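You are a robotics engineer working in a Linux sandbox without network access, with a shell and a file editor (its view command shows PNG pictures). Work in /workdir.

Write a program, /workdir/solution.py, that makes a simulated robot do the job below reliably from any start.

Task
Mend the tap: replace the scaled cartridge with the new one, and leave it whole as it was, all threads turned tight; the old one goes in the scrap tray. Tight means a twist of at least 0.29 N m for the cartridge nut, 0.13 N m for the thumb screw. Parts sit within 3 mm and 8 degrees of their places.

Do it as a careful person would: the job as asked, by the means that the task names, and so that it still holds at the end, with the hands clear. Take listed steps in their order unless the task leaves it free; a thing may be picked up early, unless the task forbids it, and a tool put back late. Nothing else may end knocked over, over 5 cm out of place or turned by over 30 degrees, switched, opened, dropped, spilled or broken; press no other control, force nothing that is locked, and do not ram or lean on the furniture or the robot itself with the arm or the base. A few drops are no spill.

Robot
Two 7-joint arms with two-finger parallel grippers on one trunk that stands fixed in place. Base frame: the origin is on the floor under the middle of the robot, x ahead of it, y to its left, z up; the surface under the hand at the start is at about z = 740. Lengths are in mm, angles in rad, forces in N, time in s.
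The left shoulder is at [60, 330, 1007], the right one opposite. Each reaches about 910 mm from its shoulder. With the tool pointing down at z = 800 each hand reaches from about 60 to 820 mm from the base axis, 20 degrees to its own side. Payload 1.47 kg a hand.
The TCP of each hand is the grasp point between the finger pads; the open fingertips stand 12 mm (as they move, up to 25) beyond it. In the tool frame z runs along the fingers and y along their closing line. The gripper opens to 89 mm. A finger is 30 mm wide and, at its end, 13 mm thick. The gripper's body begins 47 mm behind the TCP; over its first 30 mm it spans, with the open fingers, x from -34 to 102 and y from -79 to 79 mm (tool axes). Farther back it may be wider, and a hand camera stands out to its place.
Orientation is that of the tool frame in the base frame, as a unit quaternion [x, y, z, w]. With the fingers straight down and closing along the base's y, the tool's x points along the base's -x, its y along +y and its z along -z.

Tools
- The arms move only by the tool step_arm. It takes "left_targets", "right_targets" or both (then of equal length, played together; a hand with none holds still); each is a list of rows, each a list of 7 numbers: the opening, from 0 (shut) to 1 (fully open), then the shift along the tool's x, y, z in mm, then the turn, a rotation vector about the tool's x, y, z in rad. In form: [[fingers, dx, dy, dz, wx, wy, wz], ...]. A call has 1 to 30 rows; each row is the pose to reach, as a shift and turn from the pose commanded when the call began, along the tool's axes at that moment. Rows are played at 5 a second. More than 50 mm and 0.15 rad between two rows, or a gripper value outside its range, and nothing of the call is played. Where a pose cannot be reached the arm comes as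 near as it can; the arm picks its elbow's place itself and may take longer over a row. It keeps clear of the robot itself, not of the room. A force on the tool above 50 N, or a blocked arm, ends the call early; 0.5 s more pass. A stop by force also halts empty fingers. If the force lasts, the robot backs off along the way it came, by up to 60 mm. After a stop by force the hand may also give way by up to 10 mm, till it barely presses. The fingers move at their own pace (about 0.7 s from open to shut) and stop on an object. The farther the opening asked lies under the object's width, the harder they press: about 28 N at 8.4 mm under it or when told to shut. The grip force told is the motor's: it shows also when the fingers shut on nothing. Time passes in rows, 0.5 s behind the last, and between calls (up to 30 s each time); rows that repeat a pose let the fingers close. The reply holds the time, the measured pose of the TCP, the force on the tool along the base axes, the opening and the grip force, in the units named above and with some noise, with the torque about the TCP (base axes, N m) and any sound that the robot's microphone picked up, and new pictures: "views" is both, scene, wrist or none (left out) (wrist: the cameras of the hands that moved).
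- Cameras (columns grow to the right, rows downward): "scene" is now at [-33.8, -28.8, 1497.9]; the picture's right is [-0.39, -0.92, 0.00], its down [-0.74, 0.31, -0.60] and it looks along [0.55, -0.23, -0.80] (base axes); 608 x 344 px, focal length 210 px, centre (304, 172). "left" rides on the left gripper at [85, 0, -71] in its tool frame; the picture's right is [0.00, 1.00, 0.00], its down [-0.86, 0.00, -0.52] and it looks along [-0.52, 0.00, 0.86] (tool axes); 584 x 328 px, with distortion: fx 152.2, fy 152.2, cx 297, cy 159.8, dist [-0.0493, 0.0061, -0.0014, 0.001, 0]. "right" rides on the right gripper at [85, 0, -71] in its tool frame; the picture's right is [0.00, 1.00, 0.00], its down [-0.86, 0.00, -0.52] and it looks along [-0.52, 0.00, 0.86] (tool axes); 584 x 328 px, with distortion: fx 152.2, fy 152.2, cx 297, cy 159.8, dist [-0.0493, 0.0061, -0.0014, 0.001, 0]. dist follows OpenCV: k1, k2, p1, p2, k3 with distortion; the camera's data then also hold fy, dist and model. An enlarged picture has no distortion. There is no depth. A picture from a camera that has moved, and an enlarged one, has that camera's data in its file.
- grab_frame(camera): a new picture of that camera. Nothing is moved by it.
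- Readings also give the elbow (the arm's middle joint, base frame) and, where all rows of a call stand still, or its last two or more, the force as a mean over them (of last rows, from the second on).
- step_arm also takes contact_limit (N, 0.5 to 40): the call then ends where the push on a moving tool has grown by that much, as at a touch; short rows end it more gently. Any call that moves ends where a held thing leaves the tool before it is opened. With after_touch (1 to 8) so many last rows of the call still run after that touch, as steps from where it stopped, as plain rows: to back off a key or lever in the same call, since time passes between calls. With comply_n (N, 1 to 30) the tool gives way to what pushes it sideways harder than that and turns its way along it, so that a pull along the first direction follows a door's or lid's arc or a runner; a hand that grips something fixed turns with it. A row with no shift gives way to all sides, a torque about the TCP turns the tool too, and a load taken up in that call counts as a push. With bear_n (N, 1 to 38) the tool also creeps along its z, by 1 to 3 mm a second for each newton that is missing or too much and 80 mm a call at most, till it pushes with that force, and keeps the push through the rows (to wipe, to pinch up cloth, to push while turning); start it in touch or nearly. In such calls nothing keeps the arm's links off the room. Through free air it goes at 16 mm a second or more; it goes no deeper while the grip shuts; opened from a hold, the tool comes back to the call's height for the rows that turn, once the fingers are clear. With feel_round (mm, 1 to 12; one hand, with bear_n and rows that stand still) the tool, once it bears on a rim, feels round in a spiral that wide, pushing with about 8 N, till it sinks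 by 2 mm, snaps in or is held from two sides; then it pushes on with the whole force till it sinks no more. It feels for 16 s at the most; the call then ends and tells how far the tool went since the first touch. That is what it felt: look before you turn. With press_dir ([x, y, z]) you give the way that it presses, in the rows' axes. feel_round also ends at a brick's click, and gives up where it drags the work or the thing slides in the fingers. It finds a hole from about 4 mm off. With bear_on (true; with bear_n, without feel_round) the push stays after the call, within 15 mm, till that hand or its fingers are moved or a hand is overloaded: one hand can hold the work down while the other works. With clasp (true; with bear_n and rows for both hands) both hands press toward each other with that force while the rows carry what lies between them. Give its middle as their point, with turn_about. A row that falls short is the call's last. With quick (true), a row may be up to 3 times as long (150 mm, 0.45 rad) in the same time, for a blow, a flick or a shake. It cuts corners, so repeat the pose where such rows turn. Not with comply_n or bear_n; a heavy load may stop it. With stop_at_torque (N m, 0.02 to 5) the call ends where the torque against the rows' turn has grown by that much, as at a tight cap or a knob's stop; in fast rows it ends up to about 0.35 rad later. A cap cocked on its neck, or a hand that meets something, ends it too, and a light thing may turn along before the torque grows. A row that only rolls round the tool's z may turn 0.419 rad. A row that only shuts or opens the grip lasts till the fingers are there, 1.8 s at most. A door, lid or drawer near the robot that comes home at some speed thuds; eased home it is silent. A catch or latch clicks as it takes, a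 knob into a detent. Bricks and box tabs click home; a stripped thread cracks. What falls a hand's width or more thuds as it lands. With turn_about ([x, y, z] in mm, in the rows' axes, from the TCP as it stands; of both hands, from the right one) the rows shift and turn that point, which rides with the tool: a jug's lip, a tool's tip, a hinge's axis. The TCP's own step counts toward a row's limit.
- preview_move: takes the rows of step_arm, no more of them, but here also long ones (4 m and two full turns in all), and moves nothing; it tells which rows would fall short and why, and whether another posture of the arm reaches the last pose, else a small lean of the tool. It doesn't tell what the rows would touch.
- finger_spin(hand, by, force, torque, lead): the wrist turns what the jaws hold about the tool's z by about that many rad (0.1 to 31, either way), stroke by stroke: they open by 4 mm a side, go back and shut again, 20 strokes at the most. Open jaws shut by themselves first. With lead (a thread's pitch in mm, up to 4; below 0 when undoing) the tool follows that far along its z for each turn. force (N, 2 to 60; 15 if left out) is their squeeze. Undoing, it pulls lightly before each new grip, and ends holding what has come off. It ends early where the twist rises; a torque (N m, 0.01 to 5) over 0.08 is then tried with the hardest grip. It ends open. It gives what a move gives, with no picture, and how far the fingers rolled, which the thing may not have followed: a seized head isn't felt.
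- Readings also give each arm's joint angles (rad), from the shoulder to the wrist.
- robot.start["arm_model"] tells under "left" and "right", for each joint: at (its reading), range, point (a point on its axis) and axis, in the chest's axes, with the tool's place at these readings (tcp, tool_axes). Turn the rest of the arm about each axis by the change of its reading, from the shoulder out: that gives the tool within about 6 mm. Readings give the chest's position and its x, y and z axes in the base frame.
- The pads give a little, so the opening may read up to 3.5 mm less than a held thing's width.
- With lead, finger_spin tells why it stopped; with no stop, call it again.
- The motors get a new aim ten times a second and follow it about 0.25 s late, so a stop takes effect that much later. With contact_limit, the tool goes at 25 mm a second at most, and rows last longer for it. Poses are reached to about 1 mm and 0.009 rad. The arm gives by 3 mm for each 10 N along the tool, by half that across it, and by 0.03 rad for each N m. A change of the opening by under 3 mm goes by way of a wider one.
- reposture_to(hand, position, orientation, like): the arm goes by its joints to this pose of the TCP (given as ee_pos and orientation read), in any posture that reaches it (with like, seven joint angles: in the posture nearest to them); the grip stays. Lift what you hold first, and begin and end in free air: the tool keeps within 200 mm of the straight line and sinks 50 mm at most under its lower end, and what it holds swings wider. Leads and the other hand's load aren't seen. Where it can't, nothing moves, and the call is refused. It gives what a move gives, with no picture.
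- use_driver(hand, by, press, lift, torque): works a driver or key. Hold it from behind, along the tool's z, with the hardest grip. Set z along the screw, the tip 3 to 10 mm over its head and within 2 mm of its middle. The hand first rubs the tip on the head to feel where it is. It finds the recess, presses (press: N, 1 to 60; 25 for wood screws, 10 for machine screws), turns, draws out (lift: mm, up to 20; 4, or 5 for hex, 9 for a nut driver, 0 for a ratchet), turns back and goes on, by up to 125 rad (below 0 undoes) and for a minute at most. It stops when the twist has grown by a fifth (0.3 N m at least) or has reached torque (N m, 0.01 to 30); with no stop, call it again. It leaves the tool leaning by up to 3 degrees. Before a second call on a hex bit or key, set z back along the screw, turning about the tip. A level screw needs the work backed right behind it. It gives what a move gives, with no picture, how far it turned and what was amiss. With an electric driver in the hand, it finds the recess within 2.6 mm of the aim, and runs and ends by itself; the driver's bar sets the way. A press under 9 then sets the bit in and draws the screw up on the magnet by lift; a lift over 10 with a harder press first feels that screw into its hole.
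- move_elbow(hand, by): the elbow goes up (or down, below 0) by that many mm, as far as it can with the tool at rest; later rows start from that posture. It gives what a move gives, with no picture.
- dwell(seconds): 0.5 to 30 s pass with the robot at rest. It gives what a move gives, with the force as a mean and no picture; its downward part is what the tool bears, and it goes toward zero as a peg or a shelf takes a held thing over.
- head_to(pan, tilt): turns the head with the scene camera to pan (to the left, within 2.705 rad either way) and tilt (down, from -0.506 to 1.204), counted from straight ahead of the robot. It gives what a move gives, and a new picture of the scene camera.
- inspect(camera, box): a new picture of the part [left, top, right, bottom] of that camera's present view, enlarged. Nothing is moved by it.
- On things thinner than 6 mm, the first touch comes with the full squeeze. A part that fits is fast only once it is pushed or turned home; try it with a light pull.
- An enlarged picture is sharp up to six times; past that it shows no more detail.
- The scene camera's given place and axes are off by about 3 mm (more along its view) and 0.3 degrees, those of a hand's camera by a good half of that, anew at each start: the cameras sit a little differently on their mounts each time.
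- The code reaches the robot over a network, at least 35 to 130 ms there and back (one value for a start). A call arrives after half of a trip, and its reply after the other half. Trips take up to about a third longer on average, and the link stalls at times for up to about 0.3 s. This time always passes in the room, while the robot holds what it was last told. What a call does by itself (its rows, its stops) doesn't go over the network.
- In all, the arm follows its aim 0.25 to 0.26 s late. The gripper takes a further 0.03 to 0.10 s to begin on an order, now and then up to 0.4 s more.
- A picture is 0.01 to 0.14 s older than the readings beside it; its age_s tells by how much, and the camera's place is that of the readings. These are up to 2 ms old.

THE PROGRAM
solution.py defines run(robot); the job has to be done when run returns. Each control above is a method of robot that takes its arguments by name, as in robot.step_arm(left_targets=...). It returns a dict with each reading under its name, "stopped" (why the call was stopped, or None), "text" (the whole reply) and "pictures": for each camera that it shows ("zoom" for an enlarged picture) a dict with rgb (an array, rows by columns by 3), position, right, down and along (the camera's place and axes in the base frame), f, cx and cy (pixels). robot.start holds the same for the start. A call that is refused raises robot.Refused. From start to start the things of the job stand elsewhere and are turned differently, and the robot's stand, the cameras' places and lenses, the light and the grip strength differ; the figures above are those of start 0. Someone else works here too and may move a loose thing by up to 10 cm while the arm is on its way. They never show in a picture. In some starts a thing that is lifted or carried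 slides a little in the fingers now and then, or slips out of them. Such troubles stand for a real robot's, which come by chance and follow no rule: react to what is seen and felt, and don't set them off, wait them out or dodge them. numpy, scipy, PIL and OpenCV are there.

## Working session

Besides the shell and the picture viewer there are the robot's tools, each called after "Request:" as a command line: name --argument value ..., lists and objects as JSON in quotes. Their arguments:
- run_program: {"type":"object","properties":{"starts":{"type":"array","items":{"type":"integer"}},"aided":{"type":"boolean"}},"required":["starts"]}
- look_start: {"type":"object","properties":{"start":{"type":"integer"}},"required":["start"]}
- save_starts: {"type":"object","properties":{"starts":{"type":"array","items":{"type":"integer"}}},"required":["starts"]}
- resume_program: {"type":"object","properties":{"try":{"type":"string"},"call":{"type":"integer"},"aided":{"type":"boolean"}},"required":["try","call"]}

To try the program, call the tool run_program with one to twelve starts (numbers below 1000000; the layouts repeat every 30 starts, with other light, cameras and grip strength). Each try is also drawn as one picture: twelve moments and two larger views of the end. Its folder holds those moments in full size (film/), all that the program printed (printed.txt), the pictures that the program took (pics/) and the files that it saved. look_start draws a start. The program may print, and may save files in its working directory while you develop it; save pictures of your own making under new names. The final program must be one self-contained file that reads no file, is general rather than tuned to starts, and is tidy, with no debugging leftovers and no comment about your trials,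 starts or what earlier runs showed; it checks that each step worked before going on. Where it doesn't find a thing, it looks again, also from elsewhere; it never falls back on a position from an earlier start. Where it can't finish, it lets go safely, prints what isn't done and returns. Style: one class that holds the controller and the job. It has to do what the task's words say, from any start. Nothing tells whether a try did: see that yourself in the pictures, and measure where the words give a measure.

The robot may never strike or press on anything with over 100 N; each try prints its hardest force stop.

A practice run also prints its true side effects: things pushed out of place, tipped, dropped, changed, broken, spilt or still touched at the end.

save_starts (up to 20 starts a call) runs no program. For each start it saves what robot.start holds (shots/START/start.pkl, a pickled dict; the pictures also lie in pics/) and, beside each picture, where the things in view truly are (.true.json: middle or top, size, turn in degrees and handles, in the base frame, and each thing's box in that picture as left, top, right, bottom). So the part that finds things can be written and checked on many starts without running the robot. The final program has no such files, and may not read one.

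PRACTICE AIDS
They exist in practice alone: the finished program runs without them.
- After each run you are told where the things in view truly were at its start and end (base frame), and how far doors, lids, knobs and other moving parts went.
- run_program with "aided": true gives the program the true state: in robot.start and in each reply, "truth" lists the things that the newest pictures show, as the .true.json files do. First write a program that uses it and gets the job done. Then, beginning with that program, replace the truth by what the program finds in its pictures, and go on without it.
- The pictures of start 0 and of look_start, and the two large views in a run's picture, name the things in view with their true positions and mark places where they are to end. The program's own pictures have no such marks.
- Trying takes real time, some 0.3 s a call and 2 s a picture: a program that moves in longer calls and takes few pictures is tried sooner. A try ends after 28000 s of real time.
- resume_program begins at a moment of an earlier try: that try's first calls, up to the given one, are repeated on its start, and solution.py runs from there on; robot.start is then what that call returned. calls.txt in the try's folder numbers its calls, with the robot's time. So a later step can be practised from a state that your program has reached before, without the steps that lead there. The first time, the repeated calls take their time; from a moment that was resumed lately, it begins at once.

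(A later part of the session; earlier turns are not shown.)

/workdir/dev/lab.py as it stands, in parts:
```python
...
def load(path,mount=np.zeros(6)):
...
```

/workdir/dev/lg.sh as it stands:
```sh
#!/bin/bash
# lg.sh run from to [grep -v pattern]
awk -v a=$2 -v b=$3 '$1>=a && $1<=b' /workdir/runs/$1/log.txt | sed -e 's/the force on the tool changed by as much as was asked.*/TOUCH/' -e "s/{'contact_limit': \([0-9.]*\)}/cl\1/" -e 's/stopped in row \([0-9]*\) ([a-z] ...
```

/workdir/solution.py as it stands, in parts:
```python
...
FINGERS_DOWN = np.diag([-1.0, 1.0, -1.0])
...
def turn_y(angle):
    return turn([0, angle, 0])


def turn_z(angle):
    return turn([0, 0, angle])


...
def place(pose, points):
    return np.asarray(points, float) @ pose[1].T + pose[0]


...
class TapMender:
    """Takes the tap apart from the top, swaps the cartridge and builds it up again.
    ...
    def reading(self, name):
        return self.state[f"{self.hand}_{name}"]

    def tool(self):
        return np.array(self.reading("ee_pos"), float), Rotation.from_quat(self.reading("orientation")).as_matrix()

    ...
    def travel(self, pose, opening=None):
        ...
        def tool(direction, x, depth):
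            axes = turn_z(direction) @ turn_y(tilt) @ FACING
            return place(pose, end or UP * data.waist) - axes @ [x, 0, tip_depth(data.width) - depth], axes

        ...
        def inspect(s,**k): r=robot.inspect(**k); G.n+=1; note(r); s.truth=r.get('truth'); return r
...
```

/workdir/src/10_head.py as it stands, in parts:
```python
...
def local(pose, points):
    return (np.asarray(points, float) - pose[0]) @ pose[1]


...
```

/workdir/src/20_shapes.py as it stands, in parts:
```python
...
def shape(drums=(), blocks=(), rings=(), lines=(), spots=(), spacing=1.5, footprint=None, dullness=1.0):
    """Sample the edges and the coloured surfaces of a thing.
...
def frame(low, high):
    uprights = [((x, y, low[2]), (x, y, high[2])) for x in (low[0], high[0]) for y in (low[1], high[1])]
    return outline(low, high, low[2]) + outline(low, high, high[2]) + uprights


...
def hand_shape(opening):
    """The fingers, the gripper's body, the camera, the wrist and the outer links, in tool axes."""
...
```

```bash
cd /workdir && W=200 dev/lg.sh 039_start144 504 735 ' \. ' | grep -v "spot body" | head -100; sed -n 290,375p src/30_vision.py
```

```text
 504 DROP nut from [331.5 289.9 811.2] to [388.0, 189.0, 751.0] t180 tap [497.3 50.2 740.2]
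 504 ! park RuntimeError('the cartridge nut slipped out of the fingers')
 504 ! set_aside RuntimeError('the cartridge nut slipped out of the fingers')
 504 > make_safe l
 508 > locate l nut
 508 > watch_tap l
 513 > examine l nut ([497.3 50.2 834.5] ln0.00 x-3.14 z-2.12)
 513 > unwind l
 523 spot nut [v60] 1 [([504.4 50.3 834.5] ln0.00 x-3.14 z-1.71) 0.22] ERR[116.4 -138.8 94.5] t0/180 dyaw -148 0.4s
 523 spot nut [v60] 134 [([520.8 53.5 867.8] ln1.05 x-1.89 z-1.89) 0.28] ERR[129.8 -144.6 122.2] t60/180 dyaw -77 2.0s
 528 any nut [v61 v60] [([502. 67.1 873. ] ln2.22 x2.19 z-0.98) 0.21] ERR[118.9 -129.2 115.3] t127/180 dyaw 156 7.4s
 528 < examine [([502. 67.1 873. ] ln2.22 x2.19 z-0.98) 0.21] ERR[118.9 -129.2 115.3] t127/180 dyaw 156
 542 spot nut [v63] 67 [([387.9 189.4 762.2] ln3.14 x3.14 z-1.70) 0.53] ERR[-0.1 0.4 0.2] t179/180 dyaw -149 0.9s
 542 spot nut [v64] 67 [([519.7 151. 771.3] ln2.32 x2.74 z-0.37) 0.09] ERR[139.2 -40.9 12.8] t132/180 dyaw -171 1.2s
 542 spot nut [v65] 134 [([530.3 7.7 762.8] ln1.56 x0.01 z-0.06) 0.12] ERR[153.3 -182. 11.9] t89/180 dyaw 31 1.7s
 542 spot nut [v66] 134 [([527.3 185.1 762.8] ln1.57 x1.91 z1.88) 0.10] ERR[136. 6.6 11.9] t89/180 dyaw 140 1.8s
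 542 spot nut [v67] 67 [([388.5 153.9 762.9] ln1.57 x1.55 z1.58) 0.16] ERR[0.3 -24.1 11.9] t89/180 dyaw 119 1.2s
 542 > examine l nut ([387.9 189.4 762.2] ln3.14 x3.14 z-1.70)
 554 spot nut [v68] 1 [([387.6 188.9 762.3] ln3.14 x3.14 z-2.98) 0.49] ERR[-0.5 -0.1 0.3] t179/180 dyaw -149 0.4s
 554 spot nut [v68] 67 [([387.6 188.8 762.3] ln3.13 x3.14 z2.59) 0.49] ERR[-0.5 -0.1 0.3] t179/180 dyaw -149 1.2s
 558 any nut [v69 v68] [([387.6 188.8 762.6] ln3.14 x0.59 z-2.49) 0.52] ERR[-0.5 -0.2 0.6] t179/180 dyaw 64 6.7s
 558 < examine [([387.6 188.8 762.6] ln3.14 x0.59 z-2.49) 0.52] ERR[-0.5 -0.2 0.6] t179/180 dyaw 64
 558 < locate ([387.6 188.8 762.6] ln3.14 x0.59 z-2.49) ERR[-0.5 -0.2 0.6] t179/180 dyaw 64
 558 > set_aside l nut
 558 > locate l nut
 558 > examine l nut ([387.6 188.8 762.6] ln3.14 x0.59 z-2.49)
 567 spot nut [v70] 1 [([387.8 188.7 762.6] ln3.14 x0.59 z0.61) 0.47] ERR[-0.2 -0.3 0.6] t179/180 dyaw 64 0.5s
 567 spot nut [v70] 67 [([388.2 188.9 740.2] ln0.03 x0.79 z-3.10) 0.53] ERR[-0.2 -0.1 0.2] t1/180 dyaw 76 1.1s
 572 any nut [v71 v70] [([387.5 188.8 762.2] ln3.13 x0.38 z2.21) 0.47] ERR[-0.6 -0.1 0.2] t179/180 dyaw 52 6.7s
 572 < examine [([387.5 188.8 762.2] ln3.13 x0.38 z2.21) 0.47] ERR[-0.6 -0.1 0.2] t179/180 dyaw 52
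 572 < locate ([387.5 188.8 762.2] ln3.13 x0.38 z2.21) ERR[-0.6 -0.1 0.2] t179/180 dyaw 52
 572 > pick_up l nut ([387.5 188.8 762.2] ln3.13 x0.38 z2.21)
 588 > way_out l ([385.2 188.8 774.4] ln2.54 x-3.14 z0.00)
 588 > lift l
 589 > park l
 597 > is_bare l
 597 < is_bare True 
 597 > set_down l [407.3 470.2 740.2] 4.93 1.57
 599 > in_hand l
 599 spot nut [v73] 1 [([409.8 461.1 787.6] ln1.58 x0.19 z1.78) 0.50] ERR[0.5 -0.1 0.4] t90/91 dyaw 88 0.3s
 599 spot nut [v73] 9 [([409.6 461.9 786.7] ln1.55 x0.26 z1.79) 0.54] ERR[0.3 0.6 -0.1] t88/91 dyaw 93 0.5s
 599 < in_hand 0.50 ([4.2 0.1 9.7] ln0.60 x2.69 z-0.00)ERR[0.5 -0.1 0.4] t90/91 dyaw 88
 603 > let_go l
 606 > locate l nut
 606 > examine l nut ([409.6 459.5 762.9] ln1.57 x0.21 z1.78)
 611 spot nut [v74] 1 [([404.9 458.1 763.1] ln1.57 x0.23 z1.79) 0.35] ERR[0.5 -0.2 0.1] t89/90 dyaw 91 0.4s
 611 spot nut [v74] 67 [([399.9 478.7 763.3] ln1.60 x1.79 z-1.33) 0.37] ERR[0.5 -1. 0. ] t91/90 dyaw -179 1.0s
 615 any nut [v75 v74] [([405. 457.8 763. ] ln1.57 x-2.91 z1.80) 0.39] ERR[0.5 -0.5 -0.1] t90/90 dyaw -88 4.4s
 615 < examine [([405. 457.8 763. ] ln1.57 x-2.91 z1.80) 0.39] ERR[0.5 -0.5 -0.1] t90/90 dyaw -88
 615 > watch_tap l
 624 > examine l nut ([497.3 50.2 834.5] ln0.00 x-3.14 z-2.12)
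 626 spot nut [v77] 1 [([498.3 45.2 834.4] ln0.00 x-3.14 z0.49) 0.23] ERR[96.3 -423.8 82.4] t0/90 dyaw -101 0.3s
 626 spot nut [v77] 134 [([497.7 32.7 853.8] ln1.03 x0.60 z0.59) 0.31] ERR[103.5 -431. 96.5] t58/90 dyaw 112 1.6s
 631 any nut [v78 v77] [([500.6 58.8 853.3] ln2.31 x1.90 z-1.23) 0.25] ERR[101.3 -417.9 82.8] t132/90 dyaw -173 4.8s
 631 < examine [([500.6 58.8 853.3] ln2.31 x1.90 z-1.23) 0.25] ERR[101.3 -417.9 82.8] t132/90 dyaw -173
 642 spot nut [v80] 67 [([397.1 479.2 762.7] ln1.55 x-1.28 z-1.28) 0.32] ERR[-1.8 -0.3 -0.1] t89/90 dyaw 4 0.8s
 642 spot nut [v81] 67 [([519.2 151.6 771.3] ln2.32 x2.74 z-0.37) 0.10] ERR[124.7 -320.4 0.8] t132/90 dyaw -124 0.9s
 642 spot nut [v82] 134 [([527.6 185.4 762.8] ln1.57 x1.89 z1.88) 0.10] ERR[122.2 -273.1 -0.1] t89/90 dyaw -173 1.2s
 642 spot nut [v83] 134 [([468. 164.8 785.7] ln2.25 x1.36 z-1.77) 0.12] ERR[64.2 -312.6 15.7] t128/90 dyaw 155 1.4s
 642 spot nut [v84] 67 [([400.3 485.7 759.6] ln1.03 x-1.56 z-1.56) 0.28] ERR[-1.6 7.3 2.2] t59/90 dyaw -11 0.9s
 642 > examine l nut ([397.1 479.2 762.7] ln1.55 x-1.28 z-1.28)
 652 spot nut [v85] 1 [([399.7 479.2 762.8] ln1.56 x-1.29 z-1.32) 0.43] ERR[0.4 -0.5 -0.1] t89/90 dyaw 3 0.3s
 652 spot nut [v85] 67 [([399.8 479.2 763.1] ln1.58 x1.79 z-1.33) 0.46] ERR[0.4 -0.5 -0.1] t90/90 dyaw -179 0.7s
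 652 > unwind l
 664 any nut [v86 v85] [([399.8 479.1 763.7] ln1.59 x1.75 z-1.35) 0.48] ERR[0.2 -0.6 0.4] t91/90 dyaw 178 4.7s
 664 < examine [([399.8 479.1 763.7] ln1.59 x1.75 z-1.35) 0.48] ERR[0.2 -0.6 0.4] t91/90 dyaw 178
 664 < locate ([399.8 479.1 763.7] ln1.59 x1.75 z-1.35) ERR[0.2 -0.6 0.4] t91/90 dyaw 178
 664 > pick_up l nut ([399.8 479.1 763.7] ln1.59 x1.75 z-1.35)
 676 > way_out l ([405.7 452. 776.9] ln2.54 x-1.35 z1.79)
 676 > lift l
 677 > park l
 682 > is_bare l
 682 < is_bare False 
 692 > is_bare l
 692 < is_bare False 
 692 ! park Refused('row 16 steps farther than a row can; nothing moved')
 692 ! set_aside Refused('row 16 steps farther than a row can; nothing moved')
 692 > make_safe l
 692 > lift l
 694 > park l
 702 > is_bare l
 702 < is_bare True 
 702 > set_down l [317.3 305.2 740.2] 4.93 0.00
 704 > in_hand l
 704 spot nut [v90] 1 [([317.6 306.4 760.5] ln0.01 x1.78 z-1.74) 0.46] ERR[0.5 -0.7 -0.5] t0/179 dyaw 15 0.3s
 704 spot nut [v90] 9 [([316.4 312.3 760.6] ln0.40 x1.78 z-1.37) 0.52] ERR[0.2 1.1 -1.3] t22/179 dyaw 16 0.5s
 704 < in_hand 0.46 ([-17.1 -0. 24.2] ln2.16 x0.00 z0.00)ERR[0.5 -0.7 -0.5] t0/179 dyaw 15
 708 > let_go l
 715 > set_aside l nut
 715 > locate l nut
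 715 > examine l nut ([317.2 305.2 740.2] ln0.00 x1.78 z1.01)
 719 spot nut [v91] 1 [([318.4 305.9 740.3] ln0.00 x1.78 z1.01) 0.45] ERR[-0.6 -1. 0.3] t0/180 dyaw 17 0.3s
 719 < examine [([318.4 305.9 740.3] ln0.00 x1.78 z1.01) 0.45] ERR[-0.6 -1. 0.3] t0/180 dyaw 17
 719 < locate ([318.4 305.9 740.3] ln0.00 x1.78 z1.01) ERR[-0.6 -1. 0.3] t0/180 dyaw 17
 719 > scrap_old l
 719 > find_tray l
 729 spot tray [v92] 32 [([532.5 -145.3 740.2] ln0.00 x2.09 z1.76) 0.53] ERR[1.5 -0.3 0.2] t0/0 dyaw -92 0.5s
 729 spot tray [v92] 32 [([493.5 -405.1 740.2] ln0.00 x1.53 z1.77) 0.13] ERR[-37.5 -260.1 0.2] t0/0 dyaw -124 0.3s
 729 spot tray [v92] 32 [([502.8 -101.3 740.2] ln0.00 x2.00 z-1.13) 0.14] ERR[-28.2 43.7 0.2] t0/0 dyaw -97 0.5s
 729 > set_aside r old
    return pose, float(np.mean(scores))


def best_of(fits):
    """Of pairs that end in a score, the one with the highest."""
    return max(fits, key=lambda fit: fit[1])


def spot(views, solid, poses, shifts, freedom, others=(), axes=np.eye(3), count=3):
    """The best fit, with its score, among the poses and their shifts."""
    reach = max(3.0, 3 * pixel_size(views[0], poses[0][0]))
    reaches = reach * np.array([1, 0.7, 0.7, 0.4, 0.4, 0.27, 0.27])
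    return best_of(refine(views, solid, pose, freedom, others, axes, reaches)
                   for pose in sweep(views, solid, poses, shifts, others, count))


def spot_standing(view, solid, poses, shifts, others=(), count=3):
    """The best fit of a large thing on the table: a coarse sweep, then a fine one about each of its likeliest poses."""
    return best_of(spot([view], solid, [(origin, turn_z(angle) @ axes) for angle in np.arange(-2, 3) * 0.04],
                        level_shifts(12, 2), (10, 10, 0, 0, 0, 0.2), others, count=2)
                   for origin, axes in sweep([view], solid, poses, shifts, others, count))


def spot_any_way(views, name, guess, others):
    """The best fit of a part that has its middle near that of a guess, however it is turned; this takes two views."""
    def about(centre, turns):
        return [(centre - axes @ solid.middle, axes) for axes in turns]

    def polish(pose, first_turn=np.eye(3)):
        turns = [pose[1] @ first_turn @ turn(nudge) for nudge in space_shifts(1, 1) * 5 / solid.size]
        pose = spot(views, solid, about(place(pose, solid.middle), turns), space_shifts(4.5, 1.5),
                    (5, 5, 5, 0.3, 0.3, 0.3), others, count=2)[0]
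        return refine(views, solid, pose, (3, 3, 3, 0.2, 0.2, 0.2), others)

    def merit(fit):
        """The score, with a bonus where the marks on the part's top show as they should and a loss where not."""
        weights = np.concatenate([edge_equations(view, TOP_MARKS[name], fit[0], 1.6, [(solid, fit[0]), *others])[3]
                                  for view in views])
        return fit[1] + 0.5 * np.sum(weights - 0.33) / max(len(weights), 20)

    solid = SHAPES[name]
    poses = about(place(guess, solid.middle), [axes for _, axes in (guess, *ways_to_rest(name, guess[0]))])
    best = best_of(map(polish, sweep(views, solid, poses, space_shifts(15, 3), others, count=6)))
    return max(best, polish(best[0], FACING), key=merit) if name in TOP_MARKS else best


def turn_to_key(views, pose, others):
    """Spin a cartridge's pose to its square stem and then to its key; the score tells how clear the key is."""
    others = [(SHAPES["new"], spun(pose, PI + bearing(local(pose, views[-1].camera[0])))), *others]
    poses = [spun(pose, angle) for angle in np.arange(0, PI / 2, 0.08)]
    stem = spot(views[::-1], STEM_SHAPE, poses, np.zeros((1, 3)), (0.4, 0.4, 0.2, 0, 0, 0.1), others, count=4)[0]
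    fits = []
    for quarter in range(4):
        turned = spun((pose[0], stem[1]), quarter * PI / 2)
        score = max(refine([view], KEY_SHAPE, turned, (0.5, 0.5, 0.5, 0, 0, 0), others, reaches=(1.5, 1))[1]
                    for view in views)
        fits.append((turned, score))
    return best_of(fits)


def seen_from_above(view, image, grid):
    """An image of the view laid onto a level grid of points; zero where the view doesn't show them."""
    seen = in_sight(view, grid.reshape(-1, 3)).reshape(grid.shape[:2] + (1,) * (image.ndim - 2))
    return lookup(image, project(view, grid)) * seen


def changes(view, earlier, grid):
    """How much a view differs from an earlier one from the same place, from 0 to 1, on a level grid."""
    now, then = (seen_from_above(each, each.tone, grid) for each in (view, earlier))
    both = (now[..., 0] > 0) & (then[..., 0] > 0)
    gain = np.median(then[both] / now[both], axis=0)
    return np.clip(np.linalg.norm(now * gain - then, axis=2) * both / 0.15 - 0.35, 0, 1).astype(np.float32)


def peaks(weights, grid, size, count):
    """The points of the grid about which the weights gather in patches of about that radius."""
    cells = size / apart(grid[0, 0], grid[0, 1])
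    heap = cv2.GaussianBlur(weights, (0, 0), 0.5 * cells) - 0.8 * cv2.GaussianBlur(weights, (0, 0), 1.5 * cells)
    found = []
    while len(found) < count and heap.max() > 0.06:
        row, column = np.unravel_index(np.argmax(heap), heap.shape)
        found.append(grid[row, column])
        cv2.circle(heap, (int(column), int(row)), int(1.2 * cells) + 4, 0, -1)
    return found
```

```bash
cd /workdir && grep -n "DROP\|CATCH" runs/039_start151/log.txt | cut -c1-200; t=$(grep "CATCH nut" runs/039_start151/log.txt | awk '{print $1}'); W=190 dev/lg.sh 039_start151 $((t-3)) $((t+110)) | grep -v "spot body" | head -100
```

```text
195: 236  CATCH dome 8.9
290: 346  CATCH nut 12.0
332: 392   DROP nut from [559.  -48.2 902.8] to [597.0, -50.0, 821.0] tilt 8 tap [647.  -50.  740.1]
 343 . 2 l [647.6 -50.6 878.6] t0.00 y5.22 [0.7 1. -0.3 0.8 0.3 1.4 2.6] F [0.1, 0.9, -1.6] Mz -0.01 w 45.6 27.8 
 344 . 1 l [647.7 -50.8 879.3] t0.00 y5.22 [0.7 1. -0.3 0.8 0.3 1.4 2.6] F [-0.1, 0.2, 0.8] Mz 0.03 w 52.9 0.1 
 344 . 1 l [647.2 -51.1 896.9] t0.00 y5.22 [0.7 1. -0.3 0.7 0.3 1.4 2.6] F [0.1, 0.1, 1.8] Mz -0.02 w 52.9 0.2 
 346 . 1 l [647.1 -51. 897.4] t0.00 y5.22 [0.7 1. -0.3 0.7 0.3 1.4 2.6] F [0.1, -0.3, -0.1] Mz -0.04 w 12.0 27.4 
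 346 CATCH nut 12.0
 346 . 1 l [647.1 -51. 897.4] t0.00 y5.22 [0.7 1. -0.3 0.7 0.3 1.4 2.6] F [-0.7, 0.7, 2.8] Mz 0.03 w 12.0 28.1 cl35 
 346 ! set_aside RuntimeError('the cartridge nut slipped out of the fingers')
 346 > make_safe l
 348 . 3 l [647.1 -51. 897.4] t0.00 y5.22 [0.7 1. -0.3 0.7 0.3 1.4 2.6] F [0.1, -0.2, 3.1] Mz 0.03 w 12.0 27.6 
 349 . 30 l [647.2 -51.1 897.4] t0.00 y5.22 [0.7 1. -0.3 0.7 0.3 1.4 2.6] F [-0.3, -0.8, 0.5] Mz 0.01 w 12.0 27.9 cl3 r2 TOUCH
 350 . 1 l [647.2 -51.1 897.3] t0.00 y5.22 [0.7 1. -0.3 0.7 0.3 1.4 2.6] F [0.7, 0.1, 1.5] Mz -0.02 w 30.3 0.0 
 351 . 4 l [646.5 -51.1 932.5] t0.00 y5.22 [0.7 1.1 -0.3 0.5 0.3 1.6 2.6] F [-0.3, 0.6, -0.1] Mz 0.0 w 30.3 0.0 
 351 > locate l nut
 351 > watch_tap l
 354 . 11 l [646.7 -49.6 942.9] t0.00 y2.57 [0.6 1.1 0. 0.4 -0. 1.6 0. ] F [-0.3, 0.2, 0.6] Mz 0.0 w 88.7 0.0 
 354 > examine l nut ([647. -50. 834.4] ln0.00 x-3.14 z2.95)
 357 . 6 l [647.3 -49.8 899. ] t0.00 y2.57 [0.6 1. -0. 0.8 0. 1.4 0. ] F [-0.4, 0.7, -0.7] Mz 0.0 w 88.7 0.2 
 357 spot nut [v40] 1 [([645.7 -49.5 834.6] ln0.01 x-3.14 z1.76) 0.46] ERR[-1.3 0.6 -1.4] t0/0 dyaw -157 0.4s
 357 spot nut [v40] 134 [([644.6 -49.6 834.5] ln0.03 x-0.00 z0.20) 0.49] ERR[-2.1 0.5 -1.5] t1/0 dyaw 21 1.9s
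 362 . 10 l [645.2 -49.1 899.4] t0.00 y0.61 [0.5 1. 0.3 0.8 -0.2 1.4 -1.9] F [-0.5, -0.2, 0.3] Mz -0.01 w 88.7 0.1 
 362 any nut [v41 v40] [([646.9 -49.8 837.1] ln0.00 x0.59 z-0.68) 0.59] ERR[-0.1 0.2 1.1] t0/0 dyaw 55 7.4s
 362 < examine [([646.9 -49.8 837.1] ln0.00 x0.59 z-0.58) 0.59] ERR[-0.1 0.2 1.1] t0/0 dyaw 55
 362 < locate ([646.9 -49.8 837.1] ln0.00 x0.59 z-0.58) ERR[-0.1 0.2 1.1] t0/0 dyaw 55
 362 > set_aside l nut
 362 > locate l nut
 362 > examine l nut ([646.9 -49.8 837.1] ln0.00 x0.59 z-0.58)
 371 . 3 l [647.1 -48.5 901.1] t0.00 y0.61 [0.5 1. 0.3 0.8 -0.2 1.4 -1.9] F [0.2, 0.6, 0.7] Mz 0.0 w 88.7 0.1 
 371 spot nut [v42] 1 [([646.8 -49.7 837.3] ln0.00 x0.59 z1.05) 0.66] ERR[-0.2 0.3 1.3] t0/0 dyaw 55 0.4s
 371 < examine [([646.8 -49.7 837.3] ln0.00 x0.59 z1.05) 0.66] ERR[-0.2 0.3 1.3] t0/0 dyaw 55
 371 < locate ([646.8 -49.7 837.3] ln0.00 x0.59 z1.05) ERR[-0.2 0.3 1.3] t0/0 dyaw 55
 371 > unscrew l nut 5.16
 374 . 6 l [647.8 -48.8 891.9] t0.00 y0.17 [0.4 1. 0.4 0.8 -0.3 1.4 -2.3] F [-0.2, 0.2, -0.4] Mz 0.0 w 56.9 0.1 
 376 . 6 l [647.4 -49.7 864.3] t0.00 y0.17 [0.4 1. 0.4 0.9 -0.3 1.3 -2.3] F [-0.7, 0.3, -0.1] Mz 0.0 w 56.9 0.0 cl5 
 377 . 3 l [647. -49.9 863.8] t0.00 y-0.35 [0.4 1. 0.4 0.9 -0.4 1.3 -2.8] F [0.3, -0.1, 0.1] Mz -0.01 w 56.9 0.1 
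 378 . 1 l [647. -49.9 863.8] t0.00 y-0.35 [0.4 1. 0.4 0.9 -0.4 1.3 -2.8] F [-0.1, 0.2, -0.2] Mz 0.03 w 45.0 27.5 
 379 . 1 l [647. -49.9 863.8] t0.00 y-0.35 [0.4 1. 0.4 0.9 -0.4 1.3 -2.8] F [0.3, 0.3, -2.7] Mz 0.0 w 45.0 27.6 
 383 . 16 l [646.9 -49.2 866.7] t0.00 y5.23 [0.7 1. -0.4 0.8 0.3 1.3 2.5] F [-0.3, -0.6, -1.0] Mz 0.04 w 45.0 27.6 
 384 . 3 l [646.5 -49.4 869.9] t0.00 y5.23 [0.7 1. -0.4 0.8 0.3 1.3 2.5] F [0.2, 0.4, -0.2] Mz 0.02 w 45.0 27.4 
 384 > lift l
 386 . 4 l [645.7 -49.7 892.8] t0.00 y5.23 [0.7 1. -0.4 0.8 0.3 1.4 2.5] F [0.4, -0.2, -1.2] Mz 0.0 w 45.0 27.4 cl35 
 386 > park l
 390 . 8 l [559. -48.2 929.6] t0.00 y4.78 [0.9 0.6 -0.4 1.4 0.2 1.2 2.1] F [-0.2, -0.1, -0.2] Mz 0.0 w 53.0 0.1 {'heard': 'thud'}
 392 DROP nut from [559. -48.2 902.8] to [597.0, -50.0, 821.0] t8 tap [647. -50. 740.1]
 392 ! park RuntimeError('the cartridge nut slipped out of the fingers')
 392 ! set_aside RuntimeError('the cartridge nut slipped out of the fingers')
 392 > make_safe l
 393 . 3 l [559.1 -48.3 929.3] t0.00 y4.78 [0.9 0.6 -0.4 1.4 0.3 1.2 2.1] F [-0.3, 0.1, 0.4] Mz 0.02 w 0.0 19.2 
 394 . 1 l [559.1 -48.3 929.3] t0.00 y4.78 [0.9 0.6 -0.4 1.4 0.3 1.2 2.1] F [-0.2, -0.4, 0.2] Mz 0.01 w 29.9 0.1 
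 396 . 4 l [559.5 -50.2 968.7] t0.00 y4.78 [0.9 0.6 -0.4 1.3 0.2 1.3 2.2] F [0.1, -0.9, 0.9] Mz -0.02 w 29.9 0.0 
 396 > locate l nut
 396 > watch_tap l
 399 . 13 l [646.6 -49.6 941.5] t0.00 y2.57 [0.6 1.1 -0.1 0.5 0.1 1.6 -0. ] F [-0.2, 0.3, -0.2] Mz 0.01 w 88.4 0.0 
 399 > examine l nut ([647. -50. 834.4] ln0.00 x-3.14 z2.95)
 402 . 6 l [647. -49.8 897.8] t0.00 y2.57 [0.6 1. -0.1 0.8 0.1 1.4 -0. ] F [0.9, 0.8, -1.1] Mz -0.01 w 88.4 0.1 
 402 spot nut [v44] 1 [([649. -56.2 834.4] ln0.00 x-3.14 z1.52) 0.27] ERR[52. -6.2 24.4] t0/8 dyaw -109 0.4s
 402 spot nut [v44] 134 [([660.1 -43.4 853.6] ln1.02 x-1.57 z-1.58) 0.37] ERR[63. -2.7 38.4] t58/8 dyaw -20 1.4s
 407 . 12 l [651.1 -49.9 925.8] t0.01 y0.80 [0.5 1.1 0.1 0.5 -0.1 1.6 -1.7] F [-0.1, -0.6, 0.8] Mz 0.0 w 88.4 0.1 {'OOR': 'row 10 (row 10: the arm is stretched; short by 4.0 mm and 0.052 rad
 407 any nut [v45 v44] [([656. -57.7 839.7] ln0.84 x-2.85 z3.10) 0.27] ERR[50.8 -7.4 26.1] t48/8 dyaw -93 6.1s
 407 < examine [([656. -57.7 839.7] ln0.84 x-2.85 z3.10) 0.27] ERR[50.8 -7.4 26.1] t48/8 dyaw -93
 416 . 12 l [627.9 -29.7 1012.8] t0.01 y3.15 [0.6 0.9 -0.1 0.5 0.1 1.7 0.5] F [0.2, 0.0, -0.2] Mz -0.04 w 88.4 0.0 
 416 spot nut [v47] 67 [([505.1 -78. 762.7] ln1.56 x2.22 z2.21) 0.01] ERR[-98.5 -19.3 -58.2] t89/8 dyaw -162 1.1s
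 416 spot nut [v48] 67 [([526.5 -38.6 763.1] ln1.60 x1.71 z-1.49) 0.16] ERR[-69.6 0.5 -58.2] t91/8 dyaw 167 1.1s
 416 spot nut [v49] 67 [([506.3 -144.6 771.1] ln2.31 x2.70 z-0.43) 0.10] ERR[-83.4 -98. -57.3] t132/8 dyaw -135 1.2s
 425 . 19 l [361.1 59.9 1149.8] t0.01 y0.00 [0.4 -0.2 0.3 1.7 0.1 1.6 -2.5] F [0.2, -0.5, -0.1] Mz -0.01 w 88.4 0.0 
 425 spot nut [v51] 67 [([621.7 -63.8 766.1] ln0.55 x1.28 z1.31) 0.16] ERR[26.2 -8.3 -45.5] t31/8 dyaw 143 1.1s
 431 . 18 l [301.2 549.3 1099. ] t0.00 y1.30 [-0.1 -0.6 -0.5 2.1 -0.3 1.6 -2.3] F [-0.4, 0.1, -0.4] Mz 0.0 w 88.4 0.1 
 434 . 12 r [516.1 -276.4 1119.8] t0.01 y-0.59 [0.2 -0.1 -0.1 1.7 -0. 1.5 -2.4] F [-0.1, -0.7, -0.2] Mz -0.05 w 89.0 0.1 
 434 spot nut [v53] 67 [([489.2 -139.9 771.6] ln2.36 x-3.12 z0.03) 0.24] ERR[-100. -89.6 -57.3] t135/8 dyaw -108 1.0s
 434 spot nut [v54] 67 [([611.7 -36.6 765.6] ln0.47 x1.90 z1.92) 0.21] ERR[13. 18.1 -45.6] t26/8 dyaw 178 1.1s
 434 spot nut [v55] 67 [([627.8 -10.8 774.8] ln1.06 x-2.24 z-2.25) 0.22] ERR[24.8 31.7 -40.8] t60/8 dyaw -58 1.1s
 434 spot nut [v56] 134 [([602.8 -123.8 761.9] ln1.50 x1.59 z1.58) 0.16] ERR[5.7 -62.9 -58.3] t85/8 dyaw 160 1.6s
 434 spot nut [v57] 134 [([609.3 85.1 760. ] ln1.08 x0.31 z0.31) 0.18] ERR[21.5 138. -55.8] t61/8 dyaw 87 1.7s
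 445 . 12 r [298.6 -549.5 1098.9] t0.00 y-1.30 [-0.1 -0.6 -0.4 2.1 -0.2 1.5 -2.3] F [-0.6, 0.0, -0.5] Mz -0.01 w 89.0 0.1 
 448 . 13 l [516.5 251. 1121.9] t0.00 y0.75 [0.3 -0. -0.1 1.6 -0. 1.5 -2.2] F [-0.9, 1.0, 1.0] Mz -0.01 w 88.4 0.0 
 448 spot nut [v59] 67 [([630.7 -70.9 785.4] ln2.23 x-0.86 z2.31) 0.18] ERR[27.8 -14.5 -42.4] t127/8 dyaw 20 0.9s
 448 ! locate RuntimeError('the cartridge nut was not found')
 448 > make_safe l
 451 . 3 l [516.4 251.4 1121.8] t0.00 y0.75 [0.3 -0. -0.1 1.6 -0. 1.5 -2.2] F [0.6, 1.2, -0.2] Mz 0.02 w 88.4 0.1 
 452 . 1 l [516.4 251.4 1121.8] t0.00 y0.75 [0.3 -0. -0.1 1.6 -0. 1.5 -2.2] F [-0.6, -0.8, 0.6] Mz 0.0 w 88.4 0.0 
 453 . 5 l [517.3 249.9 1160.1] t0.00 y0.75 [0.3 0. -0.1 1.5 0. 1.7 -2.2] F [0.0, -0.9, 1.0] Mz 0.02 w 88.4 0.0 
 453 > locate l nut
 453 > watch_tap l
```

```bash
cd /workdir && grep -n "DROP\|CATCH" runs/039_start152/log.txt runs/039_start145/log.txt | cut -c1-200; t=$(grep "DROP" runs/039_start152/log.txt | awk '{print $1}'); W=190 dev/lg.sh 039_start152 $((t+20)) $((t+110)) | grep -v "spot body" | head -60
```

```text
runs/039_start152/log.txt:125: 182    DROP screw from [409.2 115.3 830.3] to [427.0, 116.0, 768.0] tilt 90 tap [447.1  50.  739.5]
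runs/039_start145/log.txt:123: 176    DROP screw from [416.3   0.5 906.7] to [533.0, 482.0, 64.0] tilt 180 tap [447.1 -49.9 740. ]
 210 . 19 l [427.9 116.9 879.1] t0.00 y1.31 [0.6 -0. -0. 2.3 -0. 0.8 -1.3] F [0.1, -0.1, -0.1] Mz 0.03 w 88.8 0.0 
 210 spot screw [v29] 1 [([414.5 115.4 766.1] ln1.60 x-3.05 z0.09) 0.50] ERR[-0.1 0.4 -2.3] t91/90 dyaw -179 0.4s
 210 spot screw [v29] 134 [([419.9 106.4 762.9] ln2.29 x-2.75 z0.36) 0.44] ERR[1.7 -6.3 -13.4] t131/90 dyaw -162 1.5s
 217 . 20 l [426.8 115.8 848. ] t0.00 y4.56 [0.4 0. 0.2 2.4 -0. 0.7 2. ] F [-0.2, -0.1, 0.8] Mz 0.02 w 88.8 0.1 
 217 any screw [v30 v29] [([414.3 114.6 768. ] ln1.60 x-2.98 z0.08) 0.56] ERR[-0.3 -0.4 -0.4] t91/90 dyaw -175 5.6s
 217 < examine [([414.3 114.6 768. ] ln1.60 x-2.98 z0.08) 0.56] ERR[-0.3 -0.4 -0.4] t91/90 dyaw -175
 217 < locate ([414.3 114.6 768. ] ln1.60 x-2.98 z0.08) ERR[-0.3 -0.4 -0.4] t91/90 dyaw -175
 217 > set_aside l screw
 217 > locate l screw
 217 > examine l screw ([414.3 114.6 768. ] ln1.60 x-2.98 z0.08)
 224 . 3 l [426.8 115.9 850.2] t0.00 y4.56 [0.4 0. 0.2 2.4 -0. 0.7 2. ] F [-1.2, -0.2, 0.5] Mz 0.03 w 88.8 0.1 
 224 spot screw [v31] 1 [([414.1 115.1 768.1] ln1.60 x-2.99 z0.08) 0.67] ERR[-0.5 0. -0.3] t91/90 dyaw -176 0.5s
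 224 spot screw [v31] 134 [([414.1 114.2 766. ] ln1.59 x-3.08 z0.05) 0.64] ERR[-0.4 -1.1 -2.3] t91/90 dyaw 178 1.4s
 231 . 17 l [426.9 116.2 910.6] t0.00 y2.62 [0.4 -0.1 0.1 2.3 0. 0.9 -0. ] F [0.1, 0.1, 0.3] Mz -0.03 w 88.8 0.0 
 231 any screw [v32 v31] [([414.4 114.7 767.2] ln1.56 x-1.46 z0.08) 0.62] ERR[-0.2 -0.2 -0.7] t89/90 dyaw -88 5.3s
 231 < examine [([414.4 114.7 767.2] ln1.56 x-1.46 z0.08) 0.62] ERR[-0.2 -0.2 -0.7] t89/90 dyaw -88
 231 < locate ([414.4 114.7 767.2] ln1.56 x-1.46 z0.08) ERR[-0.2 -0.2 -0.7] t89/90 dyaw -88
 231 > pick_up l screw ([414.4 114.7 767.2] ln1.56 x-1.46 z0.08)
 231 > make_room l screw ([414.4 114.7 767.2] ln1.56 x-1.46 z0.08)
 231 > nudge l screw ([414.4 114.7 767.2] ln1.56 x-1.46 z0.08)
 246 . 16 l [458.7 116. 810.1] t0.00 y4.71 [0.6 0.2 -0.1 2.3 0. 0.6 2. ] F [-0.6, 0.9, -0.3] Mz 0.01 w 0.0 22.8 
 248 . 5 l [459.1 116. 799.9] t0.00 y4.71 [0.6 0.2 -0.1 2.3 0. 0.6 2. ] F [0.8, -0.4, 0.5] Mz 0.03 w 0.0 23.1 cl3 r4 TOUCH
 249 . 5 l [458.7 116.1 845.4] t0.00 y4.71 [0.6 0.1 -0.1 2.3 0. 0.7 2.1] F [-0.1, -0.3, 0.2] Mz -0.01 w 0.0 23.0 
 249 ! pick_up RuntimeError('the fingers had no room at the thumb screw')
 249 ! set_aside RuntimeError('the fingers had no room at the thumb screw')
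 249 > make_safe l
 250 . 3 l [458.6 116.2 844.9] t0.00 y4.71 [0.6 0.1 -0.1 2.3 0. 0.7 2.1] F [-0.4, 0.0, -0.2] Mz 0.02 w 0.0 22.7 
 252 . 1 l [458.6 116.2 844.9] t0.00 y4.71 [0.6 0.1 -0.1 2.3 0. 0.7 2.1] F [0.1, -0.2, -0.4] Mz 0.01 w 29.9 0.1 
 253 . 4 l [459.1 116.5 885.1] t0.00 y4.71 [0.6 0. -0.1 2.2 0. 0.9 2.1] F [0.0, -0.6, 0.0] Mz 0.0 w 29.9 0.0 
 253 > set_aside l screw
 253 > locate l screw
 253 > examine l screw ([414.4 114.7 767.2] ln1.56 x-1.46 z0.08)
 256 . 9 l [426.7 115.7 840.3] t0.00 y4.71 [0.6 0.1 -0. 2.4 0. 0.7 2.1] F [-0.5, -0.3, 0.7] Mz -0.01 w 89.1 0.1 
 256 spot screw [v33] 1 [([414.7 114.2 767.1] ln1.55 x-1.41 z0.11) 0.59] ERR[0.1 -0.4 -0.7] t89/90 dyaw -86 0.3s
 256 spot screw [v33] 134 [([414.3 113.9 766.2] ln1.61 x-3.09 z0.04) 0.61] ERR[-0.2 -1.7 -2.2] t92/90 dyaw 177 1.2s
 262 . 18 l [426.6 114.2 908.8] t0.00 y2.61 [0.6 -0.1 -0.1 2.3 -0. 0.9 0. ] F [0.2, 0.6, -0.4] Mz 0.02 w 89.1 0.1 
 262 any screw [v34 v33] [([414.5 114.7 767.9] ln1.57 x-1.49 z0.08) 0.59] ERR[-0.1 -0.2 -0.1] t89/90 dyaw -90 4.3s
 262 < examine [([414.5 114.7 767.9] ln1.57 x-1.49 z0.08) 0.59] ERR[-0.1 -0.2 -0.1] t89/90 dyaw -90
 262 < locate ([414.5 114.7 767.9] ln1.57 x-1.49 z0.08) ERR[-0.1 -0.2 -0.1] t89/90 dyaw -90
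 262 > pick_up l screw ([414.5 114.7 767.9] ln1.57 x-1.49 z0.08)
 262 > make_room l screw ([414.5 114.7 767.9] ln1.57 x-1.49 z0.08)
 262 > nudge l screw ([414.5 114.7 767.9] ln1.57 x-1.49 z0.08)
 277 . 16 l [396.3 107.1 809.6] t0.00 y4.97 [0.5 0.1 0.1 2.5 -0. 0.6 2.4] F [-1.0, 0.5, 0.3] Mz -0.01 w 0.0 22.6 
 278 . 4 l [396.8 106.8 798.8] t0.00 y4.97 [0.5 0.1 0.1 2.5 -0. 0.6 2.4] F [0.2, -0.6, -0.2] Mz -0.02 w 0.0 22.7 cl3 r4 TOUCH
 280 . 5 l [396.5 106.1 844. ] t0.00 y4.97 [0.5 -0. 0.1 2.5 0. 0.7 2.4] F [0.5, -0.4, 0.2] Mz 0.03 w 0.0 22.8 
 280 ! pick_up RuntimeError('the fingers had no room at the thumb screw')
 280 ! set_aside RuntimeError('the fingers had no room at the thumb screw')
 280 > make_safe l
 281 . 3 l [396.6 106.1 843.9] t0.00 y4.97 [0.5 -0. 0.1 2.5 0. 0.7 2.4] F [0.6, 1.5, -0.2] Mz 0.04 w 0.0 22.6 
 282 . 1 l [396.6 106.1 843.9] t0.00 y4.97 [0.5 -0. 0.1 2.5 0. 0.7 2.4] F [0.7, 0.1, -0.4] Mz 0.04 w 30.0 0.1 
 283 . 4 l [396.9 106. 884.1] t0.00 y4.97 [0.5 -0.1 0.1 2.4 0. 0.8 2.4] F [-0.1, -0.3, 1.1] Mz -0.02 w 30.0 0.1 
 283 > set_aside l screw
 283 > locate l screw
 283 > examine l screw ([414.5 114.7 767.9] ln1.57 x-1.49 z0.08)
 286 . 9 l [427.3 115.9 820.4] t0.00 y4.97 [0.4 0.1 0.1 2.4 -0. 0.6 2.4] F [0.4, -0.2, 0.0] Mz 0.0 w 88.6 0.0 
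 286 spot screw [v35] 1 [([414.4 115.5 768.1] ln1.58 x-1.52 z0.07) 0.57] ERR[-0.1 0.3 0. ] t90/90 dyaw -92 0.5s
 286 spot screw [v35] 134 [([414.9 113.6 765.6] ln1.57 x-3.09 z0.05) 0.51] ERR[0.4 -1.7 -2.4] t90/90 dyaw 178 1.7s
```

```bash
cd /workdir && python3 - <<'E'
import cv2,glob,numpy as np
print(glob.glob('runs/039_start152/v03[0-3]*'))
ims=[cv2.imread(glob.glob(f'runs/039_start152/v{n:03d}.*g')[0]) for n in (29,30,32,34)]
ims=[cv2.resize(i,(584,328)) for i in ims]
cv2.imwrite('/tmp/a.png',np.vstack([np.hstack(ims[:2]),np.hstack(ims[2:])]))
E
W=190 dev/lg.sh 039_start152 286 420 | grep "cl3\|cl6\|nudge"
```

```text
['runs/039_start152/v030.png', 'runs/039_start152/v030.json', 'runs/039_start152/v033.png', 'runs/039_start152/v033.json', 'runs/039_start152/v031.json', 'runs/039_start152/v032.json', 'runs/039_start152/v031.png', 'runs/039_start152/v032.png']
 294 > nudge l screw ([414.4 114.9 767.5] ln1.57 x-1.50 z0.08)
 313 . 5 l [459.1 116.6 799.7] t0.01 y4.72 [0.5 0.2 -0. 2.3 0. 0.6 2. ] F [0.5, 0.6, 1.0] Mz -0.02 w 0.1 22.5 cl3 r5 TOUCH
 328 > nudge l screw ([414.5 114.8 767. ] ln1.55 x-1.41 z0.09)
 346 . 4 l [460.8 108.5 800.2] t0.00 y4.45 [0.6 0.2 -0.1 2.3 0.1 0.6 1.8] F [0.2, 0.1, 0.8] Mz -0.01 w 0.0 22.8 cl3 r4 TOUCH
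 361 > nudge l screw ([414.5 114.6 767.5] ln1.56 x-1.44 z0.09)
 378 . 4 l [397.1 106.1 798.4] t0.00 y4.97 [0.6 0.1 -0. 2.5 0. 0.6 2.4] F [-0.8, 0.2, 0.5] Mz -0.02 w 0.0 22.6 cl3 r4 TOUCH
 393 > nudge l screw ([414.2 114.8 767.6] ln1.58 x-1.52 z0.08)
 413 . 5 l [459.1 109.3 800.1] t0.01 y4.45 [0.7 0.2 -0.2 2.3 0.1 0.6 1.8] F [0.5, 0.5, 0.8] Mz 0.03 w 0.0 22.7 cl3 r4 TOUCH
```

View /tmp/a.png

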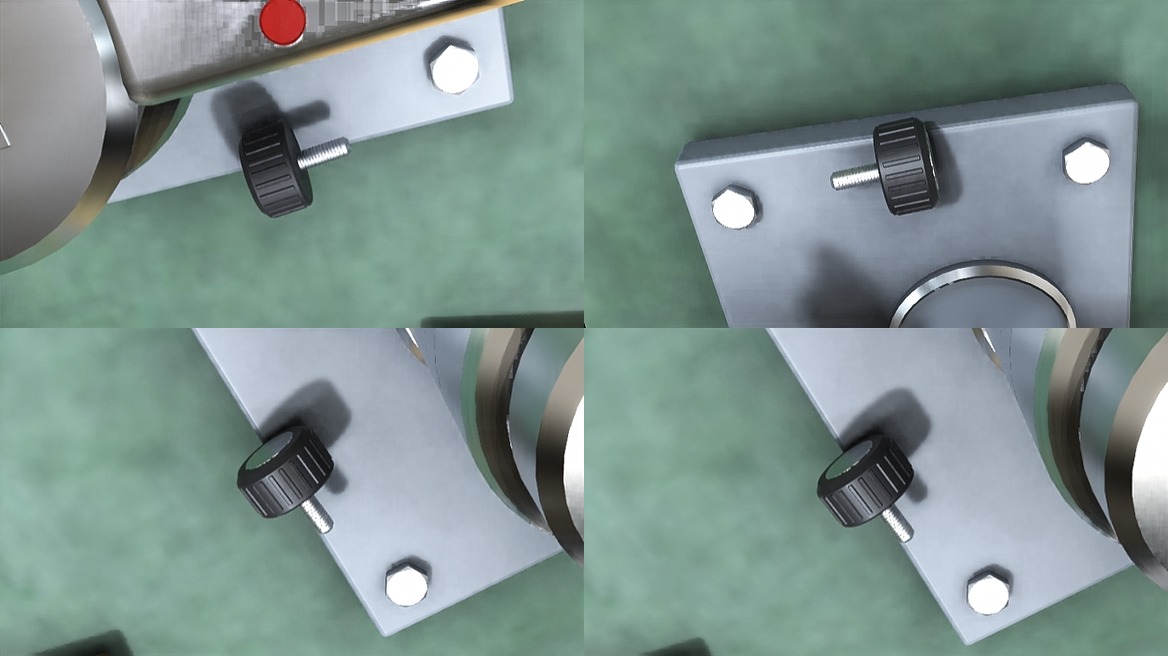

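```bash
cd /workdir && ls runs/039_start152/film; python3 - <<'E'
import cv2,glob
for f in sorted(glob.glob('/workdir/runs/039_start152/film/*')): print(f,cv2.imread(f).shape if f.endswith('png') else '')
E
```

```text
00_0s.png
01_29s.png
02_54s.png
03_97s.png
04_130s.png
05_155s.png
06_193s.png
07_231s.png
08_294s.png
09_377s.png
10_482s.png
11_590s.png
/workdir/runs/039_start152/film/00_0s.png (400, 640, 3)
/workdir/runs/039_start152/film/01_29s.png (400, 640, 3)
/workdir/runs/039_start152/film/02_54s.png (400, 640, 3)
/workdir/runs/039_start152/film/03_97s.png (400, 640, 3)
/workdir/runs/039_start152/film/04_130s.png (400, 640, 3)
/workdir/runs/039_start152/film/05_155s.png (400, 640, 3)
/workdir/runs/039_start152/film/06_193s.png (400, 640, 3)
/workdir/runs/039_start152/film/07_231s.png (400, 640, 3)
/workdir/runs/039_start152/film/08_294s.png (400, 640, 3)
/workdir/runs/039_start152/film/09_377s.png (400, 640, 3)
/workdir/runs/039_start152/film/10_482s.png (400, 640, 3)
/workdir/runs/039_start152/film/11_590s.png (400, 640, 3)
```

View /workdir/runs/039_start152/film.png

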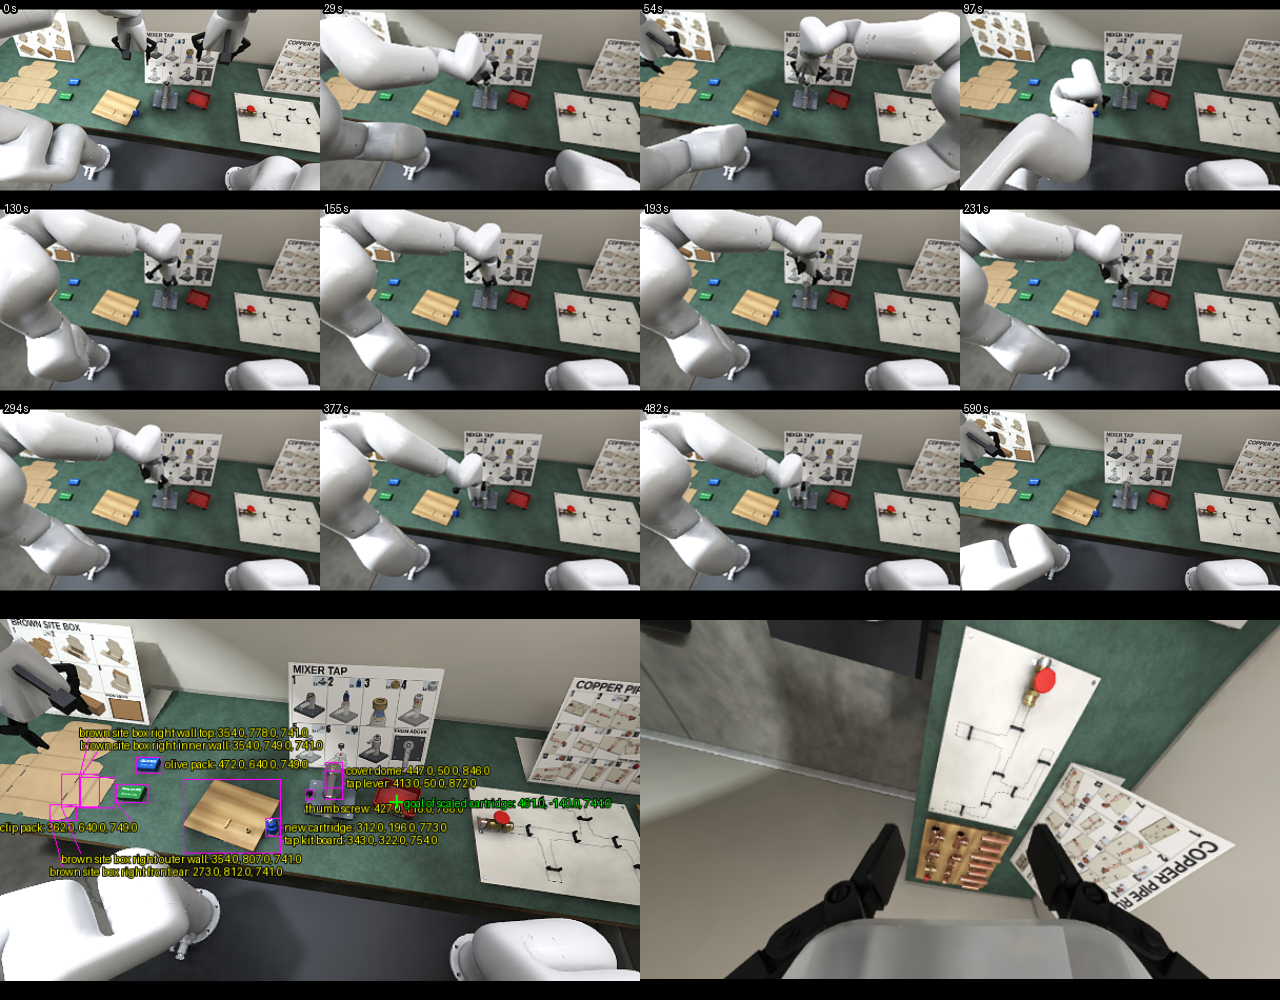

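```bash
cd /workdir && cat > dev/hand.py <<'E'

def run(robot):
    import pickle
    job = TapMender(robot); job.hand = "left"; out = []
    job.poses["body"] = (np.array([2000., 0, 740]), np.eye(3))
    robot.head_to(pan=0.15, tilt=0.55)
    for k, yaw in enumerate((0.0, 0.785, 1.571, 3.14)):
        axes = turn_y(0.5) @ turn_z(yaw) @ FINGERS_DOWN
        job.travel((np.array([380., 40, 1090]), axes), (88, 0, 40, 88)[k])
        r = robot.grab_frame(camera="scene")["pictures"]["scene"]
        c = place(job.tool(), [0, 0, -110]) - r["position"]
        u = r["cx"] + r["f"] * (c @ r["right"]) / (c @ r["along"]); v = r["cy"] + r["f"] * (c @ r["down"]) / (c @ r["along"])
        z = robot.inspect(camera="scene", box=[int(u - 150), int(v - 85), int(u + 150), int(v + 85)])["pictures"]["zoom"]
        out.append((job.tool(), job.reading("width"), dict(z)))
    pickle.dump(out, open("hand.pkl", "wb"))
E
cat src/*.py dev/hand.py > solution.py
```

```text
(no output)
```

Request:
run_program --starts '[0]' --aided true

```text
start 0: the program ran to its end; ended at 11 s after 13 calls; force stops 0; side effects: none; picture: runs/040_start0/film.png
truly, at the start (base frame, mm): new cartridge middle [517.0, 55.0, 787.0], turned -41.0 degrees; tap lever middle [513.0, -100.0, 873.0], turned -90.0 degrees; cover dome middle [547.0, -100.0, 846.0], turned -90.0 degrees; thumb screw middle [547.0, -100.0, 881.0], turned -90.0 degrees; scrap top [562.0, -363.0, 744.0], turned -105.0 degrees; scrap tray middle [562.0, -363.0, 755.0], turned -105.0 degrees; mixer tap middle [512.0, -100.0, 790.0], turned -90.0 degrees
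truly, at the end (base frame, mm): new cartridge middle [517.0, 55.0, 787.0], turned -41.0 degrees; tap lever middle [513.0, -100.0, 873.0], turned -90.0 degrees; cover dome middle [547.0, -100.0, 846.0], turned -90.0 degrees; thumb screw middle [547.0, -100.0, 881.0], turned -90.0 degrees; scrap top [562.0, -363.0, 744.0], turned -105.0 degrees; mixer tap middle [512.0, -100.0, 790.0], turned -90.0 degrees; tap kit board middle [527.0, 136.0, 754.0], turned -100.0 degrees; scrap tray middle [562.0, -363.0, 755.0], turned -105.0 degrees
```

```bash
cd /workdir && cat > /tmp/h.py <<'E'
exec(open('/workdir/dev/off.py').read())
D=pickle.load(open('/workdir/runs/040_start0/hand.pkl','rb')); ims=[]
for tool,w,z in D:
    im=cv2.resize(z['rgb'][...,::-1].copy(),None,fx=2,fy=2,interpolation=cv2.INTER_CUBIC)
    def pr(p):
        c=place(tool,p)-z['position']; d=c@z['along']
        return np.stack([z['cx']+z['f']*(c@z['right'])/d, z['cy']+z['f']*(c@z['down'])/d],-1)*2+0.5
    print(local(tool,z['position']).round())
    for lo,hi in hand_shape(round(w)).blocks:
        for a,b in frame(lo,hi):
            p=pr([a,b]).astype(int); cv2.line(im,tuple(map(int,p[0])),tuple(map(int,p[1])),(0,0,255),1)
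    ims.append(im[:, im.shape[1]//4:3*im.shape[1]//4])
cv2.imwrite('/tmp/a.png',np.vstack([np.hstack(ims[:2]),np.hstack(ims[2:])]))
E
python3 /tmp/h.py
```

```text
[ 556.  -28. -197.]
[ 411.  373. -199.]
[  24.  555. -199.]
[-557.   25. -195.]
```

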